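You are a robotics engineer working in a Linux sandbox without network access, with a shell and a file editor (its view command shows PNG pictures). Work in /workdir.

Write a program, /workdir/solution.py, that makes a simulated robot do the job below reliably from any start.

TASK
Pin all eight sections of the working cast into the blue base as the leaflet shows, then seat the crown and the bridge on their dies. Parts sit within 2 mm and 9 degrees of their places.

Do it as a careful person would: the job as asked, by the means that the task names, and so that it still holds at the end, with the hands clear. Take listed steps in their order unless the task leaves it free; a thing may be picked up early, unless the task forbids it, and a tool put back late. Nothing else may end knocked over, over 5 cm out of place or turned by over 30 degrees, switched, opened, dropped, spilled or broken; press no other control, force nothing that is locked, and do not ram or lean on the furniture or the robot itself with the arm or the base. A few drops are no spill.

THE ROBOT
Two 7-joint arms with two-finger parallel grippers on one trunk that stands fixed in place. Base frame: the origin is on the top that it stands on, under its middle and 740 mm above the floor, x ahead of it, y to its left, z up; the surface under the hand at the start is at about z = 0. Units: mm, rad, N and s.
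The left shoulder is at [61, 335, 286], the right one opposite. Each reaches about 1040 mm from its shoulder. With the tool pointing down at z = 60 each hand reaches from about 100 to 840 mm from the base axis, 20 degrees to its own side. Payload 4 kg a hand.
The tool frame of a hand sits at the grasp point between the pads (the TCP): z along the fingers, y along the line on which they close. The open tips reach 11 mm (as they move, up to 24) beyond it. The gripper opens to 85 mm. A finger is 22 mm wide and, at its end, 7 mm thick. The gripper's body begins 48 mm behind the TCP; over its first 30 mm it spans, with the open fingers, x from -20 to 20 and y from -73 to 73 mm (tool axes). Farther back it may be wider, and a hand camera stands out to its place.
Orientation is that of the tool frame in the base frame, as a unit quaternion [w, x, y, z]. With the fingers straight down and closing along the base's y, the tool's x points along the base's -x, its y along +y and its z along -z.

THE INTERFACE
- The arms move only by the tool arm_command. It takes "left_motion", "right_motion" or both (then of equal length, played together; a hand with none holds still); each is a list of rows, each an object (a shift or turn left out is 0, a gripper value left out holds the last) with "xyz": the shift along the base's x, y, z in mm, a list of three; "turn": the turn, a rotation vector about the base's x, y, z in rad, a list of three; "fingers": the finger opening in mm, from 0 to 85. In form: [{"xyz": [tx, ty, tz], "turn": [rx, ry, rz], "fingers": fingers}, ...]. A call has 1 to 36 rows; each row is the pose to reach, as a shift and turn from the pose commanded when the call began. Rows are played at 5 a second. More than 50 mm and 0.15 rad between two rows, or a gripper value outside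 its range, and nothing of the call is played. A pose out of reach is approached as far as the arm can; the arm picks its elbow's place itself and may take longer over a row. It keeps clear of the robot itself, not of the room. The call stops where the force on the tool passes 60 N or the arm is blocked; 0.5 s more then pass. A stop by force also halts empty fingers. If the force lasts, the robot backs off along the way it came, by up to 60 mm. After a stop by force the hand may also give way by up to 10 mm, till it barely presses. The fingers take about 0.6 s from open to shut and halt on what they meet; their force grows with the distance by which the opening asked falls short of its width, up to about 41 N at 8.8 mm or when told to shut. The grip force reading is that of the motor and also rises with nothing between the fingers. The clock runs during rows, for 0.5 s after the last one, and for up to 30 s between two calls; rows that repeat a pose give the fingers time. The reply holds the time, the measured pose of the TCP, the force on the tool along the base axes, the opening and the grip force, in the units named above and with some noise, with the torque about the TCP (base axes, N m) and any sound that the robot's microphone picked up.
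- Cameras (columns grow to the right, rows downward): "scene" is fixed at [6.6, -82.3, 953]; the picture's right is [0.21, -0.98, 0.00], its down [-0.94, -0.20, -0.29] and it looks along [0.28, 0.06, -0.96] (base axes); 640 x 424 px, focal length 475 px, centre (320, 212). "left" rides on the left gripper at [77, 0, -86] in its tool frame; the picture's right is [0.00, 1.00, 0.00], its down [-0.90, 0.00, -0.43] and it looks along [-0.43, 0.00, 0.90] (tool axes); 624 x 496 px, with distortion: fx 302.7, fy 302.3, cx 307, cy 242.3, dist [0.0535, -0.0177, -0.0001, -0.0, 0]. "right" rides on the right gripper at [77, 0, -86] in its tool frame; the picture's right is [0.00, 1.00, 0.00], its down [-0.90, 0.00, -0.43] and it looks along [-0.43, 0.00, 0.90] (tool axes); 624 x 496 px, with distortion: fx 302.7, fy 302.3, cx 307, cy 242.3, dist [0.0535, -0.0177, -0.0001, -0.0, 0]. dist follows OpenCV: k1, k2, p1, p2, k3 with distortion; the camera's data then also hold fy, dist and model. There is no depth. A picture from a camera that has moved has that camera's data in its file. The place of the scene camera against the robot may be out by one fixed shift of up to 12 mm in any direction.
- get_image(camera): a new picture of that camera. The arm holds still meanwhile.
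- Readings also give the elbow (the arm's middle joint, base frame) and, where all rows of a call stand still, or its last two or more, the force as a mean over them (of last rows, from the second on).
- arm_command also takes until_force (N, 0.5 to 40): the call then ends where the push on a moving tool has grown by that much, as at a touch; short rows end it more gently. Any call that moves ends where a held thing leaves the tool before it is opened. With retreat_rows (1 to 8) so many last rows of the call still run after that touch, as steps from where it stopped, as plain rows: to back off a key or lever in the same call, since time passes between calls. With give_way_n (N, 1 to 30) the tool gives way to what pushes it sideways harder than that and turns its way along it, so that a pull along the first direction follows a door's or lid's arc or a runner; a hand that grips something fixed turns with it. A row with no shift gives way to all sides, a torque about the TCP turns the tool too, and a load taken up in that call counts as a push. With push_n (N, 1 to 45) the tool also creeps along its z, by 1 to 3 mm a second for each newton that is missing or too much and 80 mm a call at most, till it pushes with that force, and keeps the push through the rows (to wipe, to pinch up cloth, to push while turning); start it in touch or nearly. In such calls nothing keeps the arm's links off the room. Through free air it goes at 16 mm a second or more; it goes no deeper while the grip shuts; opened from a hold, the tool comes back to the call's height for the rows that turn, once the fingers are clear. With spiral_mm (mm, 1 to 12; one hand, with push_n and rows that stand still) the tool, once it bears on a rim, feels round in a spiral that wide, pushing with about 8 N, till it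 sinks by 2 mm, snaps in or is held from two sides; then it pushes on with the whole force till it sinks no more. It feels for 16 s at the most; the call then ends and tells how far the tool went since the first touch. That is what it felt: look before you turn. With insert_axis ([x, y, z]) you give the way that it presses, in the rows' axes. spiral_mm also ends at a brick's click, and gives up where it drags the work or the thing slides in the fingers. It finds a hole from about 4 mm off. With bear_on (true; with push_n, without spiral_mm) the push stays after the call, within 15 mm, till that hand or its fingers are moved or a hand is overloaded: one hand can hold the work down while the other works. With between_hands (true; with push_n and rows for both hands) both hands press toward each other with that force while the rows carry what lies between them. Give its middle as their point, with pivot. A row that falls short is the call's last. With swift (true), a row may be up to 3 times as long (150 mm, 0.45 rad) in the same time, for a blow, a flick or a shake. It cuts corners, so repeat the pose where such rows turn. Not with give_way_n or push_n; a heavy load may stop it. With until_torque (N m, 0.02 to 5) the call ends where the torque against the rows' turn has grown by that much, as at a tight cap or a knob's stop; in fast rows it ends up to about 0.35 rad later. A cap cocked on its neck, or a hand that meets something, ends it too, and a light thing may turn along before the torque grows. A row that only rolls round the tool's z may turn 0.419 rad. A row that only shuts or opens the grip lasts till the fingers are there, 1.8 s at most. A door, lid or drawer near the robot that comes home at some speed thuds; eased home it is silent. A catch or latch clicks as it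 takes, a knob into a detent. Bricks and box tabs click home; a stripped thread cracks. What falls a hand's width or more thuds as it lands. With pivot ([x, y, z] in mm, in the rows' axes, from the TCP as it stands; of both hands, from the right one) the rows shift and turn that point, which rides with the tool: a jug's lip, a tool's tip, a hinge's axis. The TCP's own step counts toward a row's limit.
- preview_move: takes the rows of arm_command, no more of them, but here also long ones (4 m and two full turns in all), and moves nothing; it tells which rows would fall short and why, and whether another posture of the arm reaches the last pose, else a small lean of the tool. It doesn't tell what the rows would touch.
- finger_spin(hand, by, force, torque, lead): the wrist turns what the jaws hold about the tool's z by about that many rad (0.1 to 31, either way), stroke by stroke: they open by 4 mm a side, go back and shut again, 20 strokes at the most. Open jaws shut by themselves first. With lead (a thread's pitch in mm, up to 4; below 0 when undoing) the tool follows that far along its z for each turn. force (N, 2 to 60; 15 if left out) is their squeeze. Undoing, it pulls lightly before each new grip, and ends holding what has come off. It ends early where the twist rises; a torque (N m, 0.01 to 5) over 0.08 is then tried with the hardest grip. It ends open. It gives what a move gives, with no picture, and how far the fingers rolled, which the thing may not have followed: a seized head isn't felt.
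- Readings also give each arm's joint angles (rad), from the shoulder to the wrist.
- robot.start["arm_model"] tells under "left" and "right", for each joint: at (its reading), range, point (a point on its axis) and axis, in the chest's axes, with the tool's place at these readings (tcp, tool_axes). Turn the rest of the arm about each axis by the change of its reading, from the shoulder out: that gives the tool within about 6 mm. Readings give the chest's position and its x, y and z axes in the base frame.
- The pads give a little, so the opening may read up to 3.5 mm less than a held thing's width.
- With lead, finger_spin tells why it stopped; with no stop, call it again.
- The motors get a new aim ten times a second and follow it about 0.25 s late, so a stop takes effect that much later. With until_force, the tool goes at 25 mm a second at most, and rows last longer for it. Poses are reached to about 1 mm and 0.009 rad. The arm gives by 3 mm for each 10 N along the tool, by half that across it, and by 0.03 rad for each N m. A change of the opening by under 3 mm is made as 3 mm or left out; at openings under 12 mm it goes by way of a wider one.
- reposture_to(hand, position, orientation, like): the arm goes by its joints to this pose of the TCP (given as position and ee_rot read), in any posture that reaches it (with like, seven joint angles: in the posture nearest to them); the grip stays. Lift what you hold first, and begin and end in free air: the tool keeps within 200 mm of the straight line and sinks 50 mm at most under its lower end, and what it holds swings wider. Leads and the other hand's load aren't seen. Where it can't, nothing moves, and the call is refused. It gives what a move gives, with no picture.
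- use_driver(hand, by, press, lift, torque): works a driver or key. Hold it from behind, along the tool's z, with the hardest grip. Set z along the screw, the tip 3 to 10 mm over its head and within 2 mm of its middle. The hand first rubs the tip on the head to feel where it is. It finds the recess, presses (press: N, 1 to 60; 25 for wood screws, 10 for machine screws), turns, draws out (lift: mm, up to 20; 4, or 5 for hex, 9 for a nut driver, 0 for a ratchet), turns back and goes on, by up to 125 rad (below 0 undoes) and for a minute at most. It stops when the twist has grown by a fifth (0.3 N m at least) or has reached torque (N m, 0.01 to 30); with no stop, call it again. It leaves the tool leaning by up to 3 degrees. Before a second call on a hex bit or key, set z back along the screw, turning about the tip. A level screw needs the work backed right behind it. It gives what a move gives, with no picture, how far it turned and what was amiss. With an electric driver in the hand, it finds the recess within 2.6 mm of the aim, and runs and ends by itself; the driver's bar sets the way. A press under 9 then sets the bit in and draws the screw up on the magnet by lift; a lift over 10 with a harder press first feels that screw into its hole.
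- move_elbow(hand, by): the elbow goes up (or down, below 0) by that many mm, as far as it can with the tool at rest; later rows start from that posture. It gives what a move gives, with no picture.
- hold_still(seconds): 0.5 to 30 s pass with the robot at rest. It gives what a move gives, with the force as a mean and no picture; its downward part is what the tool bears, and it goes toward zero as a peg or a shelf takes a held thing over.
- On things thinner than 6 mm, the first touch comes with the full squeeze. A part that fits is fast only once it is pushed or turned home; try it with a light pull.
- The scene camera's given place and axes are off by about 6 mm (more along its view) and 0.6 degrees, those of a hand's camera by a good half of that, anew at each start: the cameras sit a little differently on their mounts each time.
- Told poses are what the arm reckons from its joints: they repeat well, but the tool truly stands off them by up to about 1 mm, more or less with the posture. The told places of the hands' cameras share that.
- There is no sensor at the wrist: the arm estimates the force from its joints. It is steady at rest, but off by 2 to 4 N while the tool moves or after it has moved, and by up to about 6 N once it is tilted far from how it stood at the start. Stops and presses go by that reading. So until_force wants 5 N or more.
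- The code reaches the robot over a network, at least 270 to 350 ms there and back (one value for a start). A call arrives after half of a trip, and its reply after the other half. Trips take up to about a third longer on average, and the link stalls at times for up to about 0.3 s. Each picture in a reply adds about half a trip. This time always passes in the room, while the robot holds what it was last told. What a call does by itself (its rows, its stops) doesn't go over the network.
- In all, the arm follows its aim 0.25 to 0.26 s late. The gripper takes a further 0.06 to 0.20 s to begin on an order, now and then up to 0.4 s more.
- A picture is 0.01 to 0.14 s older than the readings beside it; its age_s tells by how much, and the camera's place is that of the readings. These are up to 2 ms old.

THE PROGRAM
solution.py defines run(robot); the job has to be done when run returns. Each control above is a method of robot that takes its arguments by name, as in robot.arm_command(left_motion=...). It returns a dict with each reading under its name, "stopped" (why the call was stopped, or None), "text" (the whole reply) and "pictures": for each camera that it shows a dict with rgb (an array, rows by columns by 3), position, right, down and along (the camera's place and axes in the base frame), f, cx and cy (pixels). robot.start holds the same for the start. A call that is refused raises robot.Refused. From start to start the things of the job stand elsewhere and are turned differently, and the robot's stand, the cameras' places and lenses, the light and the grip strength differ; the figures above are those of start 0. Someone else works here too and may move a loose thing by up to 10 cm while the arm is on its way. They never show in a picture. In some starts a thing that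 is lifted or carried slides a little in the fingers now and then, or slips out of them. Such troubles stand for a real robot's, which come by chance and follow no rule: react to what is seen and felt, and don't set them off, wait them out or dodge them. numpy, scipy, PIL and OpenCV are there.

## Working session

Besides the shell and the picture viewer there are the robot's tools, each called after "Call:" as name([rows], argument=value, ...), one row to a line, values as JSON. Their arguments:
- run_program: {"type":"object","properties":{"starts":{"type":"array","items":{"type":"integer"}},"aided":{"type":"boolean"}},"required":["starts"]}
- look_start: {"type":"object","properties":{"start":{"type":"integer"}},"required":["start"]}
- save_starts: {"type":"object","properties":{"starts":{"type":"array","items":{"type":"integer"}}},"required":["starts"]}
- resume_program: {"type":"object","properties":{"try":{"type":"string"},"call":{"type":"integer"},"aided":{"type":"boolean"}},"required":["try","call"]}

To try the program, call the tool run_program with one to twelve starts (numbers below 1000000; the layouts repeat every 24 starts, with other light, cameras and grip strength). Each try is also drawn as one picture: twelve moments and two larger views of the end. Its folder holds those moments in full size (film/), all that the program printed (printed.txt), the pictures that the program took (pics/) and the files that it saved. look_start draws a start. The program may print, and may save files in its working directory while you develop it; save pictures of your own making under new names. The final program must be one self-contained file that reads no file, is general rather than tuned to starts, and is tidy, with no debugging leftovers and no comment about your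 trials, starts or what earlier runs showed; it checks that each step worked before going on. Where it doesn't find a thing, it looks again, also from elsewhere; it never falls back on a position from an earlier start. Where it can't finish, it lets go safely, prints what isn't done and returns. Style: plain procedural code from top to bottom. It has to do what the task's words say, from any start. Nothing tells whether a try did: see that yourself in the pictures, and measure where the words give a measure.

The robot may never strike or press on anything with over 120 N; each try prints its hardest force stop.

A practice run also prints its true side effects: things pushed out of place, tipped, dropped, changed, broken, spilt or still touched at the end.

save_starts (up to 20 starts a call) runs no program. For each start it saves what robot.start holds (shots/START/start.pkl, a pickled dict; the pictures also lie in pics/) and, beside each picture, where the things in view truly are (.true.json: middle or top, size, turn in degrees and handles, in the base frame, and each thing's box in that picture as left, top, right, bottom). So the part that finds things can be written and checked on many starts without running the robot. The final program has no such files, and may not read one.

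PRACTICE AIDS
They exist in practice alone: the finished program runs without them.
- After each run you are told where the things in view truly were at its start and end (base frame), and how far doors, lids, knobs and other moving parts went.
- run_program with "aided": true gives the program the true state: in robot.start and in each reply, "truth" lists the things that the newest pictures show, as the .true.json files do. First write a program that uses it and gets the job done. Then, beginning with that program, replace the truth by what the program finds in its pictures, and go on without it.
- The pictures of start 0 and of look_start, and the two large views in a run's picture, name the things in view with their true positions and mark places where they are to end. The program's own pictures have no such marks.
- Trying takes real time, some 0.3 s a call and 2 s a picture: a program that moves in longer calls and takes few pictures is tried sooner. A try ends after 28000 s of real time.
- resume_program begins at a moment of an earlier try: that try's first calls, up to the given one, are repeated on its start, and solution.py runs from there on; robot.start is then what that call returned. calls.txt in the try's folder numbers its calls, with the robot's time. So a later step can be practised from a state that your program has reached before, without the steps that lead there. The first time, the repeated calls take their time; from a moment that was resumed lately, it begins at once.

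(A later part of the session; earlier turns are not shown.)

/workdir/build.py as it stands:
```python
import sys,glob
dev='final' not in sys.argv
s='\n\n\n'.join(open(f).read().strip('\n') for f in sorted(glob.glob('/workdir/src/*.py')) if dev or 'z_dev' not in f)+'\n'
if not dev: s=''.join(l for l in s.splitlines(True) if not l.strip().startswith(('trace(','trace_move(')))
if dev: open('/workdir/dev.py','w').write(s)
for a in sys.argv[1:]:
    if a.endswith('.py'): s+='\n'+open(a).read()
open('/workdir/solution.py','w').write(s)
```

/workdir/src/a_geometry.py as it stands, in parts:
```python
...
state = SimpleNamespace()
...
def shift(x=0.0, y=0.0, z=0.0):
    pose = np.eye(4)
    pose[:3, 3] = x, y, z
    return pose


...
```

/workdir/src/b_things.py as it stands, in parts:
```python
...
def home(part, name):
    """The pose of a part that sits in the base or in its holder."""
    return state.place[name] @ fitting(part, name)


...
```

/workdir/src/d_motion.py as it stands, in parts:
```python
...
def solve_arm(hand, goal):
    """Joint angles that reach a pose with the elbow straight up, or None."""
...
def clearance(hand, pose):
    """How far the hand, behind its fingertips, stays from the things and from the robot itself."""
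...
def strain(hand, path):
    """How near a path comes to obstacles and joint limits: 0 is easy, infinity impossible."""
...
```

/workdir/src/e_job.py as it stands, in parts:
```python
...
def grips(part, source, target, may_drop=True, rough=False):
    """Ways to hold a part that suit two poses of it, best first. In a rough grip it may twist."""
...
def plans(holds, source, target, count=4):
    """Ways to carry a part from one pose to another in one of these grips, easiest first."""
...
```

```bash
cd /workdir; cat src/f_job.py
```

```text
# ---------------------------------------------------------------- moving one part

def sight(hand, name):
    """Measures where the base or a holder stands; if it doesn't show, looks again from higher up."""
    pose = state.aim[hand]
    if locate(look(hand), name):
        return True
    higher = shift(z=120) @ pose
    shown = in_reach(hand, [higher]) and move(hand, [higher]) and locate(look(hand), name)
    return move(hand, [pose]) and shown


def grasp(part, plan, source):
    """Comes down on a part, looking as it goes, and grips it. Gives its pose in the tool's frame, or None."""
    hand, origin = plan.hand, state.where[part.name]
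    for gap, back in (70, 36), (plan.width + PLAY, 0):
        fingers(hand, gap)
        if origin:
            shown, seen = sight(hand, origin), home(part, origin)
        else:
            seen, share = fit_loose([look(hand)], part, source, (1, 1, 0.6, 0.01, 0.01, 0.02))
            trace('refit', (seen - source)[:3, 3], round(share, 2))
            shown, seen = back == 0 or share > 0.25, seen if share > 0.4 else source
        if not shown or distance(source, seen) > 15:
            return None
        source = seen
        fingers(hand, plan.width + PLAY)
        before = source @ plan.grip @ shift(z=-36)
        move(hand, [at_height(before, state.aim[hand][2, 3] - 5) if back else before @ shift(z=5)])
        if lower(hand, source @ plan.grip @ shift(z=-back), step=5) > 1.5:
            move(hand, [before @ shift(z=-15)], step=15)
            return None
    state.where[part.name], state.last = None, source
    fingers(hand, plan.width + 2)
    fingers(hand, plan.width - 3.4)
    state.loaded = True
    held = inverse(plan.grip)
    if holding(hand) and part.name == 'crown' and not origin and abs(held[1, 2]) < 0.5:
        # It is nearly square, and the fingers tell its two widths apart better than pictures do.
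        if abs(finger_gap(hand) + 0.15 - np.ptp(part.skin[:, int(abs(held[1, 0]) > 0.7)])) < 0.3:
            state.last, state.loaded = source @ turn(z=np.pi / 2), False
            trace('QUARTER')
    if not holding(hand):
        let_go(hand, plan.width)
        return None
    held[[0, 2], 3] = (inverse(tool(hand)) @ source)[[0, 2], 3]
    return held


def let_go(hand, width):
    """Opens the fingers gently and draws them back."""
    state.loaded = False
    fingers(hand, width + 1.5)
    fingers(hand, width + 6)
    move(hand, [state.aim[hand] @ shift(z=-40)], step=15)


def carry(hand, goal):
    """Takes a held part to a pose. Tells whether it got there, still held."""
    for _ in range(3):
        here = state.aim[hand]
        over_it = distance(here, at_height(goal, here[2, 3])) < 3 and angle(here, goal) < 0.15
        path = [goal] if over_it else route(hand, here, goal)[1]
        arrived = bool(path) and move(hand, path)
        if not holding(hand):
            return False
        if arrived:
            return True
    return False


def show_held(part, hand, held, name):
    """Takes a picture of a held part, if the arm allows with the bare middle of the base behind it."""
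    pose = state.aim[hand]
    eye, middle = (pose @ state.mount[hand])[:3, 3], centre_of(part, pose @ held)
    behind = eye + (middle - eye) * (eye[2] - BASE_TOP) / (eye[2] - middle[2])
    step = (state.place['base'][:3, 3] - behind) * (1, 1, 0)
    for share in (1, 0.5) if name == 'base' and np.linalg.norm(step) < 90 else ():
        goal = shift(*share * step) @ pose
        if np.isfinite(strain(hand, [goal])) and in_reach(hand, [goal, pose]):
            move(hand, [goal])
            break
    return look(hand)


def free_step(part, hand, held):
    """The shift that sets a held part down on a bare spot of the base, or None."""
    base, pose = state.place['base'], state.aim[hand]
    points = moved(pose @ held, np.vstack(part.bodies + part.pins))
    feet = points[points[:, 2] < points[:, 2].min() + 1.5]
    tips = moved(pose, box((0, 0, tip_reach(finger_gap(hand))), (22, finger_gap(hand) + 16, 0)))
    standing = KDTree(np.vstack([moved(home(other, 'base'), other.skin)[:, :2] for other in parts_on('base')]
                                + [base[:2, 3] + (200, 0)]))
    holes = KDTree(moved(base, list(HOLES.values()))[:, :2])
    best = 1.5, None
    for spot in lattice(24, 30, 3):
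        step = moved(base, (*spot, 0)) - (*feet[:, :2].mean(0), feet[:, 2].min())
        on_base = moved(inverse(base), feet + step)[:, :2]
        room = min(standing.query((np.vstack([points, tips]) + step)[:, :2])[0].min(),
                   holes.query((feet + step)[:, :2])[0].min() - 3,
                   *[cv2.pointPolygonTest(BASE_RIM, tuple(foot), True) for foot in on_base])
        if room > best[0]:
            best = room, shift(*step)
    return best[1]


def feel_depth(part, hand, held):
    """Touches the base with a held part to learn how deep it sits, which pictures don't tell well."""
    pose, step = state.aim[hand], free_step(part, hand, held)
    ray = centre_of(part, pose @ held) - (pose @ state.mount[hand])[:3, 3]
    if step is None or ray[2] > -0.5 * np.linalg.norm(ray):
        return held
    over = at_height(step @ pose, pose[2, 3])
    if not in_reach(hand, [over, step @ pose]) or not move(hand, [over]):
        return held
    felt = [lower(hand, shift(z=-5) @ step @ pose, step=1) - 5]
    while len(felt) < 4 and (len(felt) < 2 or abs(felt[-1] - felt[-2]) > 0.7):
        move(hand, [shift(z=5) @ state.aim[hand]])
        felt.append(lower(hand, shift(z=-5) @ step @ pose, step=0.7) - 5)
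    trace('felt', np.round(felt, 1))
    move(hand, [over, pose])
    return inverse(pose) @ shift(*-ray * felt[-1] / ray[2]) @ pose @ held if -4 < felt[-1] < 12 else held


def insert(part, hand, held, width, name):
    """Puts a held part into the base or into its holder and lets go. Tells whether it did."""
    away = -0.45 * sum(np.sign(other.teeth[0] - part.teeth[0]) for other in neighbours(part)) * (name == 'base')
    # Pushed into its holder the wrong way round, a pin would wedge and take the holder along; so it drops in.
    end = 6.5 if part.pins and name != 'base' else -2
    for count, aside in enumerate([(away, 0), (away + 0.6, 0), (away - 0.6, 0), (0, 0),
                                   (1.4, 0), (-1.4, 0), (0, 1.3), (0, -1.3)]):
        if not carry(hand, shift(z=44) @ home(part, name) @ inverse(held)):
            return False
        view = show_held(part, hand, held, name)
        if not holding(hand) or abs(finger_gap(hand) - width) > 2:
            return False
        seen = fit_held(view, part, held)
        locate(view, name, [moved(view.tool @ seen, body) for body in part.bodies])
        slid = np.linalg.norm(centre_of(part, seen) - centre_of(part, held))
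        if name == 'base' and (slid > 0.9 or count == 2):
            seen = fit_held(view, part, feel_depth(part, hand, seen))
        held = seen
        move(hand, [at_height(home(part, name) @ inverse(held), state.aim[hand][2, 3]),
                    shift(z=30) @ home(part, name) @ inverse(held)])
        view = look(hand)
        if not locate(view, name, [moved(view.tool @ held, body) for body in part.bodies]):
            sight(hand, name)
        goal = home(part, name) @ shift(*aside) @ inverse(held)
        if distance(goal, at_height(state.aim[hand], goal[2, 3])) > 10:
            continue
        move(hand, [shift(z=part.reach + 16) @ goal])
        left = lower(hand, shift(z=end) @ goal, step=1) + end
        trace('LEFT', part.name, np.round(aside, 2), round(left, 1), moved(inverse(goal @ held), (tool(hand) @ held)[:3, 3]))
        if left < part.reach - 1.6 and holding(hand):
            let_go(hand, finger_gap(hand))
            return True
        move(hand, [shift(z=44) @ goal], step=15)
    return False


def check_seat(part, hand, name):
    """Looks whether a part that was just let go is home; in doubt, from several sides."""
    fingers(hand, 70)
    view = look(hand)
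    locate(view, name)
    state.last = home(part, name)
    if (sitting([view], part, name) > 0.08
            or sitting([view] + views_round(centre_of(part, state.last)), part, name) > 0):
        state.where[part.name] = name
    else:
        state.misfit = state.last
        trace('NOT SEATED')


def on_table(part, pose):
    """A pose turned like the given one in which a part touches the table with its centre over the origin."""
    lowest = moved(pose, part.whole)[:, 2].min()
    return shift(*-centre_of(part, pose)[:2], -lowest) @ pose


def set_down(part, hand, held, pose):
    """Lays a held part down in a pose or, if the arm can't get there, on what lies under the hand."""
    goal = pose @ inverse(held)
    if holding(hand) and not carry(hand, shift(z=30) @ goal):
        goal = at_height(state.aim[hand], goal[2, 3])
    state.last = at_height(tool(hand) @ held, 0)
    if holding(hand):
        lower(hand, shift(z=-4) @ goal, step=1.5)
        let_go(hand, finger_gap(hand))
    else:
        state.misses += 1
        trace('LOST', state.last[:3, 3])


def approach(plan, source, onward):
    """Takes a plan's hand over the part, if the robot can go on from there to grip it and along a path."""
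    hand, start = plan.hand, source @ plan.grip
    before = start @ shift(z=-36)
    trace('plan', round(plan.cost, 2), plan.hand, plan.grip[:3, 2], plan.grip[:3, 3], round(plan.width, 1), plan.drop)
    over = min((shift(z=z) @ before for z in (64, 48, 32, 16)), key=lambda pose: np.floor(strain(hand, [pose])))
    known = len(state.refused[hand])
    if travel(hand, over, [before, start] + onward, plan.width + PLAY):
        state.busy = hand
        return True
    if len(state.refused[hand]) == known:
        state.refused[hand].append(start)
    return False


def take(part, holds, source, target):
    """Brings a hand to a part and grips it. Gives the plan and the part's pose in the tool's frame, or Nones."""
    for _ in range(6):
        ways = plans(holds, source, target)
        if not ways:
            break
        plan = ways[state.misses // 2 % len(ways)]
        if approach(plan, source, plan.path):
            return plan, grasp(part, plan, source)
    return None, None


def work_free(part, hand):
    """Frees a pin that may stand crooked in its holder. A holder that comes along drops off when it is set down."""
    start = state.aim[hand]
    for _ in range(3):
        move(hand, [shift(z=16) @ start], step=8)
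        if locate(look(hand), part.holder) or not holding(hand):
            return
        lower(hand, shift(z=2) @ start)


def transfer(part, source, name, target=None, holds=None):
    """Takes a part to the base, to its holder or, with no name, to a pose on the table.

    Tells whether there was a way to try. Whatever happens, the hand ends empty.
    """
    origin = state.where[part.name]
    target = home(part, name) if name else target
    plan, held = take(part, holds or grips(part, source, target), source, target)
    if held is None:
        state.misses += plan is not None
        return plan is not None
    hand, lifted = plan.hand, shift(z=16 if source[2, 2] > 0.8 else 4) @ state.aim[plan.hand]
    if state.misses and part.pins and distance(source, home(part, part.holder)) < 8 and source[2, 2] > 0.8:
        work_free(part, hand)
    move(hand, [lifted] if origin else [lifted, lifted @ shift(z=-25)], step=8)
    state.misfit = None
    for goal in (name, origin) if name else ():
        if goal and holding(hand) and insert(part, hand, held, plan.width, goal):
            check_seat(part, hand, goal)
            return True
    if name and holding(hand):
        # It doesn't fit the way it is held, so it has to be looked at and taken anew.
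        state.misfit, target = source, shift(*free_spots()[0]) @ on_table(part, source)
    set_down(part, hand, held, target)
    return True


# ---------------------------------------------------------------- when a part is hard to reach, or has fallen

HARD = 4.3  # a plan that costs more needs a steeply slanting hand or passes close by something
HAUL = 43  # a holder is slid this far, once at the most


def elbow_room(points):
    """How far points on the table lie from the robot's mast and columns, and from the leaflet."""
    x, y, _ = moved(inverse(state.place['leaflet']), points).T
    off_robot = [np.hypot(*(points - foot).T[:2]) - radius for foot, _, radius in robot_rods('left')[2:]]
    return np.min(off_robot + [np.maximum(-y, np.abs(x) - 210)], 0)


def troubles(name, poses):
    """How hard it would be to fetch each part of a holder in its turn, if the holder stood in each of these poses."""
    place, where, costs = state.place[name], dict(state.where), []
    for part in PARTS:
        if where[part.name] == name:
            target = home(part, 'base')
            holds = grips(part, home(part, name), target)
            for pose in poses:
                state.place[name] = pose
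                map_obstacles(without=part)
                cramp = max(0, 2.8 - elbow_room(home(part, name)[None, :3, 3])[0] / 30)
                costs.append(min(effort(holds, home(part, name), target), 8) + cramp)
            state.place[name] = place
        state.where[part.name] = 'base'
    state.where = where
    return np.reshape(costs, (-1, len(poses)))


def haul(name):
    """Slides a holder a little, by a part that stands in it, to bring its parts into reach. Tells whether it did."""
    if name in state.hauled:
        return False
    others = KDTree(np.vstack([moved(state.place[other], SKIN[other]) for other in SKIN if other != name]))
    place = state.place[name]
    poses = [shift(HAUL * np.cos(way), HAUL * np.sin(way)) @ place @ turn(z=yaw)
             for way in np.radians(range(0, 360, 45)) for yaw in (0, 0.25, -0.25)]
    rims = [moved(pose, SKIN[name]) for pose in poses]
    poses = [pose for pose, rim in zip(poses, rims) if min(others.query(rim)[0].min(), elbow_room(rim).min()) > 10]
    if not poses:
        return False
    costs = (troubles(name, poses) ** 2).sum(0) + [25 * angle(pose, place) for pose in poses]
    for part in sorted(parts_on(name), key=lambda part: -len(part.pins)):
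        # On a single pin the holder may swivel, which takes its middle farther.
        step = between(place, poses[costs.argmin()], 1 if len(part.pins) > 1 else 0.8) @ inverse(place)
        source = home(part, name)
        for plan in plans(grips(part, source, source, may_drop=False), source, source)[:4]:
            hand, end = plan.hand, step @ source @ plan.grip
            trace('HAUL', name, (step @ place - place)[:2, 3], round(yaw_of(step), 2), part.name)
            if np.isfinite(strain(hand, [end])) and approach(plan, source, [end]):
                gripped = grasp(part, plan, source) is not None
                if gripped:
                    move(hand, [step @ state.aim[hand]], step=4)
                    let_go(hand, finger_gap(hand))
                    state.place[name] = step @ state.place[name]
                    state.hauled.append(name)
                state.where[part.name] = name
                move(hand, [shift(z=50) @ state.aim[hand]])
                return sight(hand, name) and gripped
    return False


def find(part):
    """Searches for a part, first round where it last was. Gives its pose, or None."""
    for middle in [centre_of(part, state.last)] + [state.place[name][:3, 3] for name in SKIN]:
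        for spot in stray_spots(views_round(middle, rise=170), part, middle) + [centre_of(part, home(part, 'base'))]:
            views = views_round(spot)
            pose = loose_pose(views, part, spot)
            for name in part.holder, 'base':
                seat = home(part, name)
                upright = pose is not None and pose[2, 2] > 0.98
                there = upright and distance(pose @ part.centre, seat @ part.centre) < 1.5
                if there or (np.hypot(*(centre_of(part, seat) - spot)[:2]) < 15 and sitting(views, part, name) > 0):
                    state.where[part.name] = name
                    return seat
            if pose is not None:
                # The crown looks alike after each quarter turn; the least turn since it was last known is likeliest.
                twins = [pose @ turn(z=quarter * np.pi / 2) for quarter in range(4 if part.name == 'crown' else 1)]
                state.last = min(twins, key=lambda twin: angle(twin, state.last))
                return state.last
    return None


def free_spots():
    """A few places with room all round, on the strip of the table where the base and the holders stand."""
    strip = lattice(440, 180, 20) - (0, 60)
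    points = moved(state.place['base'], np.c_[strip, np.full(len(strip), -BASE_TOP)])
    room = np.minimum(state.obstacles.query(points)[0], elbow_room(points) - 40).clip(max=70)
    score = room - 0.15 * np.hypot(points[:, 0] - 330, np.maximum(np.abs(points[:, 1]) - 250, 0))
    spots = []
    while len(spots) < 5:
        spots.append(points[score.argmax()])
        score[np.linalg.norm(points - spots[-1], axis=1) < 110] = -np.inf
    return spots


def steady_rests(part):
    """The ways in which a part stays lying when it is laid down a little askew, all clearly different."""
    corners, found = hull_of(part, part.bodies), []
    tilts = [turn(0.26 * np.cos(way), 0.26 * np.sin(way)) for way in np.radians(range(0, 360, 30))]
    rises = [(min(-moved(tilt @ pose, corners)[:, 2].min() + (tilt @ pose)[2, 3] for tilt in tilts) - pose[2, 3], pose)
             for pose in rests(part)]
    for rise, pose in sorted(rises, key=lambda item: -item[0]):
        if rise > 0.05 and all(pose[2, :3] @ other[2, :3] < 0.85 for other in found):
            found.append(on_table(part, pose @ inverse(part.centre)))
    return found


def stand_up_costs(part, poses):
    """How hard it is to stand a part up from each of some poses in which it lies the same way up."""
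    costs = np.full(len(poses), np.inf)
    for name in 'base', part.holder:
        target = home(part, name)
        holds = [hold for hold in grips(part, poses[0], target)
                 if any(np.isfinite(strain(hand, [target @ hold.grip @ turn(z=flip)]))
                        for hand in HANDS for flip in (0, np.pi))]
        extra = 0 if name == 'base' or neighbours(part) else 8
        costs = np.minimum(costs, [effort(holds, pose, target) + extra for pose in poses])
    return costs


def topples(part, source, lying):
    """Poses that take less turning than a way of lying, and from which a part falls into it; each with its risk."""
    now, then = source[2, :3], lying[2, :3]
    found = []
    for via in [now] if now @ then > -0.8 else [(0, 0, 1)] if part.pins else [(1, 0, 0), (-1, 0, 0)]:
        axis = np.cross(via, then)
        poses = [on_table(part, lying @ turn(*tilt * axis / np.linalg.norm(axis))) for tilt in np.arange(0, 2, 0.04)]
        brink = np.argmax(np.diff([centre_of(part, pose)[2] for pose in poses])[6:] < 0) + 6
        found += [(2 + rise / 4, shift(z=rise) @ poses[brink - 6]) for rise in (0, 6, 12)]
    return found


def relay(part, source):
    """Lays a part on a free spot, turned so that it can be stood up from there, or nearer to that.

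    Tells whether there was a way to try.
    """
    ways = steady_rests(part)
    frames = [level(*spot, yaw) for spot in free_spots() for yaw in np.radians(range(0, 360, 45))]
    staged = [stand_up_costs(part, [frame @ lying for frame in frames]) for lying in ways]
    nearest = max(ways, key=lambda lying: lying[2, :3] @ source[2, :3])
    options, best = [], 40
    for lying, costs in sorted(zip(ways, staged), key=lambda item: item[1].min()):
        detour = min(later.min() + 12 - 6 * lying[2, :3] @ other[2, :3] for other, later in zip(ways, staged))
        detour += 5 * sum(lying[2, :3] @ old[2, :3] > 0.85 for old in state.laid + [source])
        for risk, release in [(0, lying)] + ([] if lying is nearest else topples(part, source, lying)):
            # A cap that is laid on its side is apt to roll over.
            later = np.minimum(costs, detour) + risk + 8 * (part.kind == 'cap' and abs(lying[2, 2]) < 0.8)
            if later.min() + 2 > best:
                continue
            holds = grips(part, source, frames[0] @ release, may_drop=False, rough=lying is nearest or risk > 0)
            for cost, frame in sorted(zip(later, frames), key=lambda item: item[0]) if holds else ():
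                fresh = all(distance(frame @ lying, old) > 30 or angle(frame @ lying, old) > 0.4 for old in state.laid)
                if fresh and cost + holds[0].cost < best:
                    cost += effort(holds, source, frame @ release)
                    options.append((cost, frame @ lying, frame @ release, holds))
                    best = min(best, cost)
    for cost, lying, release, holds in sorted(options, key=lambda option: option[0])[:3]:
        trace('RELAY', round(cost, 2), lying[:3, 3].round(), lying[2, :3].round(1), round(np.degrees(angle(lying, release))), moved(release, part.whole)[:, 2].min().round(), np.array([min(costs) for costs in staged]))
        if cost < 40 and transfer(part, source, None, release, holds):
            state.laid.append(lying)
            return True
    return False


def sweeps(part, source):
    """Strokes of the shut fingers that push a loose part out of a narrow place: cost, hand and poses, easiest first."""
    map_obstacles()
    points = moved(source, part.whole[::5])
    tips = skin([box((0, 0, -19), (22, 15, 38))], 3)
    floor = HOLDER_TOP * (points[:, 2].min() > HOLDER_TOP - 3)
    found = []
    for yaw in np.radians(range(0, 360, 15)) if state.obstacles.query(points)[0].min() < 20 else ():
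        way = level(*points.mean(0)[:2], floor, yaw)
        rooms = np.array([state.obstacles.query(points + along * way[:3, 0])[0] for along in range(0, 41, 5)])
        rubbing, room = (rooms < 1.2).mean(1), rooms[-1].min()
        if rubbing.max() > rubbing[0] + 0.05 or room < 6:
            continue
        ahead, across, _ = moved(inverse(way), points).T
        for aside, lean, spin in product(range(-16, 17, 2), (0, 0.15, -0.15, 0.3, -0.3, 0.5, -0.5), range(2)):
            tip = shift(y=aside) @ turn(x=lean) @ turn(z=spin * np.pi / 2) @ DOWN
            x, y, z = moved(tip, tips).T
            low = y[z < z.min() + 6]
            lane = (across > low.min() - 2) & (across < low.max() + 2)
            if lane.mean() < 0.25:
                continue
            stroke = [way @ shift(ahead[lane].min() - x.max() + along, 0, 1.5 - z.min()) @ tip
                      for along in range(-3, 38, 5)]
            if all(state.obstacles.query(moved(pose, tips), distance_upper_bound=1.4)[0].min() > 2 for pose in stroke):
                for hand, flip in product(state.camera_fix, (0, np.pi)):
                    poses = [pose @ turn(z=flip) @ shift(z=-tip_reach(0)) for pose in stroke[::4]]
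                    cost = strain(hand, poses) + abs(lean) - 2 * lane.mean() + 10 / room + 10 * rubbing.max()
                    found.append((cost, hand, poses))
    return sorted([item for item in found if np.isfinite(item[0])], key=lambda item: item[0])


def sweep(part, source):
    """Pushes a part that can't be gripped where it lies into the open. Tells whether there was a way to try."""
    for _, hand, poses in sweeps(part, source)[:40:5]:
        above = [pose @ shift(z=-100) for pose in poses]
        trace('SWEEP', hand, poses[0][:3, 3], poses[-1][:3, 3], poses[0][:3, 2])
        if travel(hand, above[0], poses + above[-1:], 0):
            fingers(hand, 0)
            if lower(hand, poses[0], step=3) < 1.5:
                lower(hand, poses[-1], force=10, step=1.5)
            move(hand, [state.aim[hand] @ shift(z=-100)], step=15)
            state.busy, state.laid = hand, []
            return True
    return False


# ---------------------------------------------------------------- the job

def fit_in(part):
    """Brings a part to its seat in the base from wherever it is. Tells whether it ends there."""
    state.misses, state.misfit, state.laid = 0, None, []
    for _ in range(15):
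        origin = state.where[part.name]
        source = home(part, origin) if origin else find(part)
        origin = state.where[part.name]
        if origin == 'base' or source is None:
            break
        # A part that lies on its side and has to go between others is first stood up in its holder.
        # The rest go there only if they must, as a pin that is in the wrong way round may jam in it.
        names = ['base'] if origin or not (neighbours(part) or state.laid) else ['base', part.holder]
        if neighbours(part) and source[2, 2] < 0.8:
            names.reverse()
        refusals = sum(map(len, state.refused.values()))
        tried = (any(transfer(part, source, name) for name in names) or (origin and haul(origin))
                 or relay(part, source) or (not origin and sweep(part, source)))
        if not tried and refusals == sum(map(len, state.refused.values())):
            break
    return state.where[part.name] == 'base'


def begin(robot):
    """Sets up what the program keeps track of."""
    state.robot, state.reply = robot, robot.start
    state.limits = {hand: np.array(robot.start['arm_model'][hand]['range']) for hand in HANDS}
    state.aim = {hand: tool(hand) for hand in HANDS}
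    state.asked = {hand: 85 for hand in HANDS}
    state.mount = {hand: inverse(tool(hand)) @ camera_pose(robot.start['pictures'][hand]) for hand in HANDS}
    state.where = {part.name: part.holder for part in PARTS}
    state.refused = {hand: [] for hand in HANDS}
    state.camera_fix, state.busy, state.loaded, state.hauled = {}, None, False, []


def prepare():
    """Readies the hands' cameras, that of the hand nearer to the base last, and brings cramped holders into reach."""
    map_obstacles()
    for hand in sorted(HANDS, key=lambda hand: SIDE[hand] * state.place['base'][1, 3]):
        calibrate(hand)
    for name in HOLDERS:
        if troubles(name, [state.place[name]]).max() > HARD:
            haul(name)


def fit_all(parts):
    """Seats parts in turn, looks at the result from several sides, and tries once more with what isn't home."""
    for part in parts:
        trace('=====', part.name)
        fit_in(part)
    trace('=====', 'end')
    views = views_round(state.place['base'][:3, 3])
    for part in parts:
        if state.where[part.name] == 'base':
            state.where[part.name], state.last = None, home(part, 'base')
            trace('final', round(sitting(views, part, 'base'), 2))
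            if sitting(views, part, 'base') > -0.03:
                state.where[part.name] = 'base'
        fit_in(part)


def clear_hands():
    """Sets down whatever is still held, on what lies under it, and takes both hands away."""
    if state.loaded:
        lower(state.busy, at_height(state.aim[state.busy], 25))
        let_go(state.busy, finger_gap(state.busy))
    for hand in HANDS:
        park(hand)


def run(robot):
    begin(robot)
    if not survey():
        print('Not done: the base, the holders and the leaflet were not all found.')
        return
    try:
        prepare()
        fit_all([part for part in PARTS if part.kind != 'cap'])
        pinned = {tooth for part in parts_on('base') for tooth in part.teeth}
        fit_all([part for part in PARTS if part.kind == 'cap' and pinned.issuperset(part.teeth)])
    except robot.Refused as why:
        print('Stopped, as the robot refused a move:', why)
    clear_hands()
    missing = [part.name for part in PARTS if state.where[part.name] != 'base']
    print('Not seated: ' + ', '.join(missing) if missing else 'All sections, the crown and the bridge are seated.')
```

```bash
cd /workdir; cp -r src old/src_ctx11; cat t76.py; cat ed.py; cat fake.py | head -120; cat src/z_dev.py
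```

```text
from off import *
import dev,re
dev.trace=lambda *a:None
S=pickle.load(open('runs/037_start103/shots.pkl','rb'))
n=next(i for i,s in enumerate(S) if abs(s['reply']['clock']-769.1)<.2); print(n,S[n]['by'])
part=BY['three-tooth section']
views=[view_of(s) for s in S[48:51]]; src=loose_pose(views,part,np.array([207.3,-448.7,12.2]))
v=view_of(S[n]); src,_=fit_loose([v],part,src,(1,1,.6,.01,.01,.02))
print(state.where[part.name],neighbours(part) and 1,state.laid and 1,len(state.refused['left']))
for name in part.holder,'base':
    tgt=home(part,name); P=plans(grips(part,src,tgt),src,tgt)
    for p in P[:3]:
        g=src@p.grip; goal=shift(z=44)@tgt@p.grip; l=shift(z=4)@g
        print(name,round(p.cost,2),p.hand,g[:3,3].round(),[round(route(p.hand,a,b)[0],2) for a in (g,l,l@shift(z=-25)) for b in (p.path[-1],goal)],[q[:3,3].round().tolist() for q in p.path][:3], round(clearance(p.hand,l@shift(z=-25)),1))
def sub(f,a,b):
    s=open(f).read(); assert s.count(a)==1,(f,a,s.count(a)); open(f,'w').write(s.replace(a,b))
def cut(f,a,b,new):
    s=open(f).read(); i=s.index(a); j=s.index(b,i) if b else len(s); open(f,'w').write(s[:i]+new+s[j:])
A='src/a_geometry.py'; B='src/b_things.py'; D='src/d_motion.py'; E='src/e_job.py'; F='src/f_job.py'; C='src/c_vision.py'; Z='src/c_z_loose.py'
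"""Offline run of the whole job's planning with a kinematic stand-in for the robot and no vision."""
import os; os.environ['OMP_NUM_THREADS']='1'
import dev,sys
from dev import *
L=pickle.load(open('layouts.pkl','rb')); D0=pickle.load(open('shots/0/start.pkl','rb'))
lv=lambda p,z=0: level(p[0],p[1],z,np.radians(p[2]))
def place_of(i):
    return {'base':lv(L[i]['base'],62),'left holder':lv(L[i]['hl']),'right holder':lv(L[i]['hr']),'leaflet':lv(L[i]['leaf'])@shift(0,-97)}
def rooms(pl):
    state.place=pl; o=[]
    for n in HOLDERS:
        rim=moved(pl[n],HOLDER); sk=moved(pl[n],SKIN[n]); x,y,_=moved(inverse(pl['leaflet']),sk).T
        o+=[min(np.hypot(*(sk-(60,s*330,0)).T[:2]).min() for s in(1,-1)),np.hypot(*sk.T[:2]).min(),np.maximum(-y,np.abs(x)-210).min(),np.hypot(*(sk-pl['base'][:3,3]).T[:2]).min()]
    return np.reshape(o,(2,4)).min(0)
def random_place(seed):
    g=np.random.default_rng(seed); b=lv(L[g.integers(24)]['base'],0)
    while 1:
        pl={'base':at_height(b,62),'left holder':b@lv((-g.uniform(70,238),g.uniform(-143,50),g.uniform(-40,40))),'right holder':b@lv((g.uniform(70,238),g.uniform(-143,50),g.uniform(-40,40))),
            'leaflet':b@lv((g.uniform(-100,70),g.uniform(160,265),g.uniform(-13,13)))@shift(0,-97)}
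        if (rooms(pl)>ROOMS).all() and KDTree(moved(pl['left holder'],SKIN['left holder'])).query(moved(pl['right holder'],SKIN['right holder']))[0].min()>10: return pl
ROOMS=np.min([rooms(place_of(i)) for i in range(24)],0)
NOTES=[]
class Fake:
    class Refused(Exception): pass
    def __init__(s): s.r=dict(D0); s.start=s.r; s.r.update(stopped=None,text='')
    def put(s,hand,p):
        s.r=dict(s.r); s.r[hand+'_position']=p[:3,3].copy(); s.r[hand+'_ee_rot']=np.roll(Rotation.from_matrix(p[:3,:3]).as_quat(),1); return s.r
    def poses(s,kw):
        hand='left' if 'left_motion' in kw else 'right'; a=state.aim[hand]; P=[]
        for r in kw[hand+'_motion']:
            p=turn(*r['turn'])@a; p[:3,3]=a[:3,3]+r['xyz']; P.append(p)
        return hand,a,P
    def bad(s,hand,a,P):
        lim=state.limits[hand]; b=solve_arm(hand,a)
        for n,p in enumerate(P):
            for q in steps_to(a,p,40):
                j=solve_arm(hand,q)
                if j is None or (j<lim[:,0]-.02).any() or (j>lim[:,1]+.02).any() or (b is not None and np.abs(j-b).max()>2): return n+1,'joint'
                balls=moved(q,GUARD_BALLS[:,:3]); b=j
                for one,other,radius in robot_rods(hand):
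                    rod=np.subtract(other,one); ne=one+np.clip((balls-one)@rod/(rod@rod),0,1)[:,None]*rod
                    if np.min(np.linalg.norm(balls-ne,axis=1)-radius-GUARD_BALLS[:,3])<-4: return n+1,'body'
            a=p
    def arm_command(s,**kw):
        hand,a,P=s.poses(kw); b=s.bad(hand,a,P)
        if b and a[2,3]<300: NOTES.append(f'!{b[1]}:{sys._getframe(3).f_code.co_name}')
        if hasattr(state,'obstacles'):
            c=min(np.min(state.obstacles.query(moved(p,HAND_BALLS[:,:3]))[0]-HAND_BALLS[:,3]) for p in P)
            if c<-1 and sys._getframe(3).f_code.co_name!='haul': NOTES.append(f'!hit{c:.0f}:{sys._getframe(3).f_code.co_name}')
        return s.put(hand,P[-1])
    def preview_move(s,**kw):
        b=s.bad(*s.poses(kw)); return {'text':f'fall short: row {b[0]} ({b[1]})' if b else 'ok'}
    def reposture_to(s,hand,position,orientation,like):
        p=shift(*position); p[:3,:3]=Rotation.from_quat(np.roll(orientation,-1)).as_matrix(); return s.put(hand,p)
def patch():
    dev.look=lambda hand: SimpleNamespace(tool=tool(hand),hand=hand)
    dev.locate=lambda *a:True; dev.fit_held=lambda v,p,h:h; dev.sitting=lambda *a:1; dev.views_round=lambda *a,**k:[]
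    dev.holding=lambda h:state.loaded; dev.finger_gap=lambda h:state.asked[h]+3.4*state.loaded
    dev.calibrate=lambda h:(state.camera_fix.update({h:np.zeros(6)}),setattr(state,'busy',h)); dev.fit_loose=lambda v,p,s,d:(s,1); dev.trace_move=lambda *a:None
    def tr(*a):
        if a[0]=='=====': NOTES.append('|'+a[1][:3])
        elif a[0]=='plan': NOTES.append(f"{a[2][0]}{a[1]:.1f}"+('' if abs(a[3][1])<.05 and abs(a[5])>0 else 'x'))
        elif a[0]=='HAUL': NOTES.append(f'H{a[1][0]}')
        elif a[0]=='RELAY' and a[1]<40: NOTES.append('RELAY')
    dev.trace=tr
def job(seed):
    patch(); NOTES.clear(); t=time.time(); pl=place_of(seed) if seed<24 else random_place(seed)
    begin(Fake()); state.place=pl
    for h in HANDS: state.aim[h]=shift(280,660*SIDE[h],HIGH)@DOWN; state.reply=state.robot.put(h,state.aim[h])
    _sd=dev.set_down
    def sd(part,hand,held,pose): _sd(part,hand,held,pose); state.lying=pose; NOTES.append('DOWN')
    dev.set_down=sd; dev.find=lambda part:state.lying
    try:
        prepare()
        for p in PARTS:
            dev.trace('=====',p.name)
            if not fit_in(p): NOTES.append('FAIL')
    except Exception: NOTES.append(traceback.format_exc())
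    dev.set_down=_sd
    o=[]
    for n in NOTES:
        if not o or n!=o[-1] or n[0]!='!': o.append(n)
    return f'{seed} '+' '.join(o).replace(' |','|')+f' {time.time()-t:.0f}s'
if __name__=='__main__':
    import multiprocessing as mp
    A=[n for a in sys.argv[1:] for n in (range(*map(int,a.split(':'))) if ':' in a else [int(a)])]
    for r in mp.Pool(2).imap(job,A): print(r,flush=True)

import pickle, traceback, time
np.set_printoptions(precision=2, suppress=True, linewidth=200)
LOG = []; SHOTS = []
def trace(*a):
    LOG.append('%6.1f ' % state.reply['clock'] + ' '.join(str(x) for x in a))
def trace_move(hand, goal):
    r = state.reply; t = tool(hand); why = r['stopped'] or ''
    why = 'TOUCH' if 'as much as was asked' in why else why[:110]
    heard = [l for l in r['text'].split('\n') if 'heard' in l]
    trace('    mv', hand[0], t[:3, 3].round(1), (t - goal)[:3, 3].round(1), 'F', r[hand + '_force'], 'gap', r[hand + '_finger_gap'], r[hand + '_grasp_force'], why, heard or '')
_look = look
def look(hand):
    import sys
    r = state.robot.get_image(camera=hand); v = make_view(hand, r['pictures'][hand])
    SHOTS.append(dict(hand=hand, picture=r['pictures'][hand], reply={k: x for k, x in state.reply.items() if k not in ('pictures', 'truth')}, truth=r.get('truth'), by=sys._getframe(1).f_code.co_name,
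                      part=getattr(sys._getframe(1).f_locals.get('part'), 'name', None), held=sys._getframe(1).f_locals.get('held'),
                      state=pickle.loads(pickle.dumps({k: x for k, x in vars(state).items() if k not in ('robot', 'reply', 'obstacles')}))))
    trace('    pic', len(SHOTS) - 1)
    return v
_run = run
def run(robot):
    t = time.process_time()
    try:
        _run(robot)
    except Exception:
        LOG.append(traceback.format_exc()); print('CRASH', traceback.format_exc()[-400:])
    finally:
        trace('cpu', round(time.process_time() - t))
        open('log.txt', 'w').write('\n'.join(LOG) + '\n')
        pickle.dump(SHOTS, open('shots.pkl', 'wb'))
```

```bash
cd /workdir; export OMP_NUM_THREADS=1; python build.py; time python t76.py 2>&1 | tail -30
```

```text
52 grasp
None [] 1 0
base 5.58 left [ 206. -435.   27.] [np.float64(1.12), inf, np.float64(1.12), inf, np.float64(1.12), inf] [[206.0, -435.0, 92.0], [224.0, -404.0, 136.0], [240.0, -374.0, 136.0]] 30.4
real	0m8.010s
user	0m7.452s
sys	0m0.545s
```

```bash
cd /workdir; export OMP_NUM_THREADS=1; cat > t77.py <<'EOF'
exec(open('t76.py').read())
tgt=home(part,'base'); H=grips(part,src,tgt); P=plans(H,src,tgt,count=20)
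print(len(H),len(P))
for p in P:
    print(round(p.cost,2),p.hand,[ (z,round(strain(p.hand,[shift(z=z)@tgt@p.grip]),2)) for z in (0,10,20,30,44,60)])
    for z in (0,30,44):
        pose=shift(z=z)@tgt@p.grip; j=solve_arm(p.hand,pose)
        print('   ',z,round(clearance(p.hand,pose),1),None if j is None else np.round(np.minimum(j-state.limits[p.hand][:,0],state.limits[p.hand][:,1]-j),2))
    print([q[:3,3].round().tolist() for q in p.path])
EOF
python t77.py
```

```text
52 grasp
None [] 1 0
base 5.58 left [ 206. -435.   27.] [np.float64(1.12), inf, np.float64(1.12), inf, np.float64(1.12), inf] [[206.0, -435.0, 92.0], [224.0, -404.0, 136.0], [240.0, -374.0, 136.0]] 30.4
6 1
5.58 left [(0, np.float64(0.68)), (10, np.float64(0.78)), (20, np.float64(0.88)), (30, np.float64(0.98)), (44, inf), (60, inf)]
    0 3.9 [1.66 1.03 3.05 0.69 2.84 0.28 2.67]
    30 0.3 [1.66 1.06 3.05 0.66 2.84 0.22 2.65]
    44 -1.3 [1.66 1.07 3.05 0.65 2.84 0.2  2.65]
[[206.0, -435.0, 92.0], [224.0, -404.0, 136.0], [240.0, -374.0, 136.0], [251.0, -343.0, 136.0], [256.0, -312.0, 136.0], [254.0, -281.0, 136.0], [245.0, -249.0, 136.0], [232.0, -218.0, 136.0], [216.0, -186.0, 92.0], [216.0, -186.0, 88.0]]
```

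```bash
cd /workdir; grep -n "mv l" runs/037_start103/log.txt | awk -F'[][]' '{print}' | grep -v "F \[[^]]*\] gap [0-9.]* [0-9.]*  $" | cut -c1-260 | grep -v TOUCH | head -20; echo; grep -n "RELAY\|plan\|=====" runs/037_start103/log.txt | cut -c1-200 | sed -n 1,60p
```

```text
61: 135.2 plan 3.34 left [ 0.  0. -1.] [ 0.38 -4.41 25.83] 19.2 0.0
87: 214.7 ===== two-molar section
88: 214.7 plan 1.42 right [ 0.  0. -1.] [ 0.01  0.03 25.95] 14.7 0.0
124: 280.6 ===== single molar section
125: 280.6 plan 1.56 right [ 0.14 -0.   -0.99] [-3.19  0.02 27.3 ] 14.6 0.0
156: 323.2 ===== three-tooth section
157: 323.2 plan 2.08 right [ 0.  0. -1.] [-1.39 -0.06 25.92] 16.0 0.0
213: 429.7 RELAY 29.42 [ 320. -404.   10.] [-0.   1.  -0.2] 0 0.0 [6.17 6.49  inf 4.88  inf]
214: 429.7 plan 5.94 right [-0.02 -0.99  0.1 ] [ 0.76 15.57 -8.33] 28.4 0.0
275: 571.3 RELAY 21.31 [ 205. -453.   12.] [ 1.  -0.3 -0. ] 21 12.0 [6.17 6.49  inf 4.88  inf]
276: 571.3 plan 10.14 right [-0.45 -0.89 -0.1 ] [ 9.13 18.6   8.22] 38.7 0.0
339: 724.5 plan 6.18 left [-0.53 -0.02 -0.85] [15.36  0.19 23.5 ] 15.6 2.8000000000000003
400: 857.5 plan 6.19 left [-0.53 -0.02 -0.85] [15.47  0.19 23.68] 15.6 2.8000000000000003
456: 978.7 plan 6.19 left [-0.53 -0.02 -0.85] [15.36  0.19 23.5 ] 15.6 2.8000000000000003
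519:1112.5 plan 6.62 left [-0.53 -0.02 -0.85] [15.36  0.19 23.5 ] 15.6 2.8000000000000003
524:1137.3 plan 6.62 left [-0.53 -0.02 -0.85] [15.36  0.19 23.5 ] 15.6 2.8000000000000003
530:1144.0 plan 6.62 left [-0.53 -0.02 -0.85] [15.36  0.19 23.5 ] 15.6 2.8000000000000003
532:1147.3 RELAY 13.28 [ 313. -422.   10.] [-0.  -1.  -0.2] 41 0.0 [6.17 6.49  inf 4.88  inf]
533:1147.3 plan 4.33 right [-0.99 -0.14  0.1 ] [26.63  2.57  1.88] 14.9 0.0
586:1273.8 RELAY 13.96 [ 256. -309.   10.] [-0.  -1.  -0.2] 39 -0.0 [6.17 6.49  inf 4.88  inf]
587:1273.8 plan 4.58 right [-0.99 -0.14  0.1 ] [27.98  2.75  1.74] 14.9 0.0
645:1407.9 plan 7.55 left [ 0.02  0.9  -0.44] [ -0.06 -23.28  15.67] 28.5 5.6000000000000005
680:1485.7 ===== incisor section
681:1485.7 plan 2.74 left [ 0.  0. -1.] [ 0.38 -4.41 25.83] 19.2 0.0
713:1532.3 ===== blue die
714:1532.3 plan 1.8 left [ 0.  0. -1.] [ 8.36  0.09 25.95] 14.7 0.0
745:1575.5 ===== toothless section
746:1575.5 plan 2.51 right [ 0.  0. -1.] [ 2.31  0.06 27.05] 14.7 5.6000000000000005
782:1634.2 ===== green die
783:1634.2 plan 2.76 right [-0.14 -0.   -0.99] [-1.37  0.11 27.17] 14.8 5.6000000000000005
815:1682.2 ===== red die
816:1682.2 plan 2.1 right [ 0.  0. -1.] [-1.52  0.12 28.09] 14.8 5.6000000000000005
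855:1743.1 ===== end
896:1769.7 ===== crown
897:1769.7 plan 2.34 right [ 0.  0. -1.] [ 2.23 -0.   39.88] 11.7 1.333333333333333
929:1820.9 ===== bridge
930:1820.9 plan 2.58 right [ 0.  0. -1.] [ 1.68 -0.26 39.88] 12.0 0.0
969:1879.9 ===== end
```

```bash
cd /workdir; sed -n 505,545p runs/037_start103/log.txt | cut -c1-260; sed -n 640,680p runs/037_start103/log.txt | cut -c1-200
```

```text
1086.7 spot [   8.27 -645.37    5.  ] 0.39
1086.7 spot [  41.27 -603.37    5.  ] 0.2
1086.7 preview right hand would fall short: row 8, 9 (row 8: the arm would meet the robot's body; short by 2.0 mm and 0.96 rad; another posture of the arm reaches the last pose)
1091.3     mv r [ 264.5 -413.2  380.1] [ 0.7 -0.4  0.1] F [0.2, -0.2, -0.7] gap 85.1 0.0  
1100.7     mv r [ 221.8 -479.7  380. ] [ 0.5 -0.1  0. ] F [0.0, 0.3, -1.3] gap 85.1 0.1  
1100.7 preview ok
1105.0     mv r [ 257.9 -422.4  159.7] [ 0.  -0.  -0.3] F [1.5, -0.1, -1.2] gap 85.1 0.0  
1106.2     mv r [ 257.8 -422.6  159.7] [-0.1 -0.2 -0.3] F [1.5, -0.1, -1.1] gap 85.1 0.1  
1106.2     pic 72
1106.2 preview ok
1111.3     mv r [ 232.5 -326.7  160. ] [0.2 0.  0. ] F [0.0, 0.5, -1.3] gap 85.1 0.0  
1112.5     mv r [ 232.6 -326.8  160. ] [ 0.3 -0.1  0. ] F [0.1, 0.5, -1.4] gap 85.1 0.1  
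1112.5     pic 73
1112.5 LOOSE 0.49 (array([ 197.7, -386. ,   12.1]), 89, 16)
1112.5 plan 6.62 left [-0.53 -0.02 -0.85] [15.36  0.19 23.5 ] 15.6 2.8000000000000003
1119.8     mv r [ 279.5 -325.3  379.8] [-0.5  0.6 -0.2] F [-0.4, -1.4, -2.5] gap 85.1 0.1  
1130.3     mv r [ 279.8 -660.4  380.1] [-0.2 -0.4  0.1] F [0.8, -0.3, -0.5] gap 85.1 0.0  
1137.3     mv l [ 161.3 -179.6  379.8] [-0.4  0.4 -0.2] F [-0.5, 1.2, -0.5] gap 85.1 0.1  
1137.3 preview left hand would fall short: row 7 (row 7: the arm would meet the robot's body; short by 3.0 mm and 0.0 rad; no clear posture reaches the last pose from here; it does with the tool turned by [-0.244, 0
1137.3 plan 6.62 left [-0.53 -0.02 -0.85] [15.36  0.19 23.5 ] 15.6 2.8000000000000003
1137.3 preview left hand would fall short: row 9 (row 9: the arm would meet the robot's body; short by 50.0 mm and 0.0 rad; another posture of the arm reaches the last pose)
1139.2     mv l [ 161.6 -179.5  379.9] [-0.1  0.5 -0.1] F [-0.6, 1.2, -0.4] gap 85.1 0.0  
1139.2 preview ok
1144.0     mv l [ 194.3 -341.7   95.3] [0.3 0.4 1.9] F [-0.8, -1.5, 0.6] gap 85.1 0.1  
1144.0 preview left hand would fall short: row 1 (row 1: the arm would meet the robot's body; short by 50.0 mm and 0.0 rad; another posture of the arm reaches the last pose)
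1144.0 plan 6.62 left [-0.53 -0.02 -0.85] [15.36  0.19 23.5 ] 15.6 2.8000000000000003
1147.3     mv l [ 194.1 -341.1  124.1] [  32.1 -161.2 -255.9] F [-0.6, 0.5, -2.1] gap 85.1 0.0  
1147.3 RELAY 13.28 [ 313. -422.   10.] [-0.  -1.  -0.2] 41 0.0 [6.17 6.49  inf 4.88  inf]
1147.3 plan 4.33 right [-0.99 -0.14  0.1 ] [26.63  2.57  1.88] 14.9 0.0
1178.3     mv l [ 194.1 -341.3  128.9] [  32.2 -161.4 -251.1] F [-1.7, -0.6, -0.4] gap 85.1 0.0  
1192.0     mv r [ 266.6 -406.7  379.8] [ 0.3 -0.4 -0.2] F [0.4, -0.1, 0.0] gap 85.1 0.0  
1192.0 preview ok
1195.7     mv r [ 225.4 -390.8  133.5] [ 0.5  0.2 -0.1] F [0.6, -1.1, -1.7] gap 85.1 0.0  
1195.7 preview ok
1197.7     mv r [ 225.4 -390.8  133.6] [0.3 0.1 0. ] F [0.2, -1.6, -1.7] gap 70.3 0.0  
1197.7     pic 74
1197.7 refit [ 0.51 -0.   -0.04] 0.56
1199.7     mv r [ 225.5 -390.8  133.9] [0.4 0.1 0.3] F [0.9, -2.1, -2.1] gap 22.7 0.0  
1200.9     mv r [ 225.3 -390.8  128.2] [-0.1  0.3 -0.4] F [1.4, -0.1, -1.7] gap 22.7 0.1  
1204.1     mv r [ 225.1 -391.4   69.6] [-0.3 -0.3  0. ] F [1.3, 0.2, -1.6] gap 22.7 0.0  
1204.1     pic 75
1401.5 preview ok
1406.7     mv r [ 270.6 -306.2  136.4] [0.1 0.1 0.4] F [0.9, 1.1, -0.6] gap 85.1 0.0  
1407.9     mv r [ 270.2 -306.   113.8] [-0.3  0.3 -0.2] F [0.3, -0.1, 0.7] gap 85.1 0.1  
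1407.9     pic 89
1407.9 LOOSE 0.66 (array([ 270.3, -305.3,    7.8]), 104, -41)
1407.9 plan 7.55 left [ 0.02  0.9  -0.44] [ -0.06 -23.28  15.67] 28.5 5.6000000000000005
1417.2     mv r [ 278.5 -305.2  379.4] [-0.1  0.1 -0.6] F [-1.2, -0.1, -1.2] gap 85.1 0.1  
1430.1     mv r [ 279.9 -660.3  379.9] [-0.1 -0.3 -0.1] F [0.5, -0.3, -1.6] gap 85.1 0.0  
1440.3     mv l [ 244.8 -156.5  380.2] [-0.3 -0.6  0.2] F [-1.5, 1.4, -1.7] gap 85.1 0.0  
1440.3 preview ok
1444.5     mv l [ 292.8 -280.1  120. ] [ 0.4 -0.1 -0.2] F [1.0, 1.4, 0.6] gap 85.1 0.1  
1444.5 preview ok
1446.0     mv l [ 292.7 -280.   120.3] [0.2 0.  0.2] F [0.9, 1.4, 0.7] gap 70.3 0.1  
1446.0     pic 90
1446.0 refit [-1.08 -0.55  0.01] 0.63
1448.0     mv l [ 292.7 -280.   120.2] [0.2 0.  0.1] F [1.0, 1.4, 0.6] gap 36.4 0.1  
1449.2     mv l [ 291.5 -281.2  115.3] [-0.1 -0.3  0.2] F [1.1, -0.6, -0.8] gap 36.4 0.1  
1452.4     mv l [ 291.  -280.3   55.6] [-0.6  0.6 -0.6] F [-0.2, 0.8, 0.7] gap 36.4 0.1  
1452.4     pic 91
1452.4 refit [0.25 0.4  0.13] 0.74
1454.2     mv l [ 289.6 -283.1   52. ] [-0.2 -0.3 -0.5] F [-0.6, 2.0, -0.3] gap 36.4 0.0  
1456.4     mv l [ 276.6 -297.7   29. ] [0.  0.2 0.2] F [1.6, -0.3, 0.0] gap 36.4 0.2  
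1457.6     mv l [ 276.7 -297.7   28.8] [ 0.1  0.2 -0. ] F [1.7, -0.3, -0.1] gap 30.5 0.0  
1459.1     mv l [ 276.7 -297.6   28.9] [0.1 0.3 0.1] F [1.7, -0.4, 0.1] gap 28.3 16.7  
1461.1     mv l [ 286.8 -285.8   51.9] [-0.4 -0.1  0. ] F [1.3, 1.4, -2.4] gap 28.3 17.9  
1466.8     mv l [ 206.5 -176.6  136.4] [0.2 0.3 0.4] F [-1.3, 0.5, -3.1] gap 28.3 17.7  
1469.3     mv l [ 197.8 -164.8  122.3] [0.5 0.  0.4] F [-2.4, 1.6, -1.8] gap 28.3 17.4  
1469.3     pic 92
1469.3 held [-0.43 -0.13 -0.  ] [ 0.17  0.03 -0.35] 0.64
1471.5     mv l [ 198.4 -165.6  107.6] [0.  0.2 0.1] F [-1.3, 0.6, -1.0] gap 28.3 17.7  
1471.5     pic 93
1473.3     mv l [ 197.6 -165.5  104.1] [-0.5 -0.3 -0.4] F [-1.4, -0.8, -1.1] gap 28.3 17.3  
1479.5     mv l [ 197.1 -164.9   82.4] [-1.   0.3  6.9] F [-0.9, 1.8, 0.6] gap 28.3 17.0 TOUCH 
1479.5 LEFT three-tooth section [-0.  0.] 4.9 [ 0.02 -1.02  4.85]
1481.1     mv l [ 198.  -164.9   82.2] [-0.   0.3 -0.2] F [0.0, 1.7, -2.3] gap 30.5 0.1  
1482.3     mv l [ 198.  -164.9   82.2] [-0.   0.3 -0.2] F [0.2, 1.6, -2.4] gap 34.4 0.1  
1484.3     mv l [ 163.1 -155.1   99.8] [-0.4  0.  -0.1] F [-1.6, 0.2, -2.3] gap 34.4 0.1  
1485.7     mv l [ 163.2 -155.2   99.9] [-0.2 -0.1  0. ] F [-1.7, 0.4, -2.2] gap 70.3 0.0  
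1485.7     pic 94
1485.7 sitting three-tooth section 1 [0.67 0.17 0.14 0.12 0.1 ]
1485.7 ===== incisor section
```

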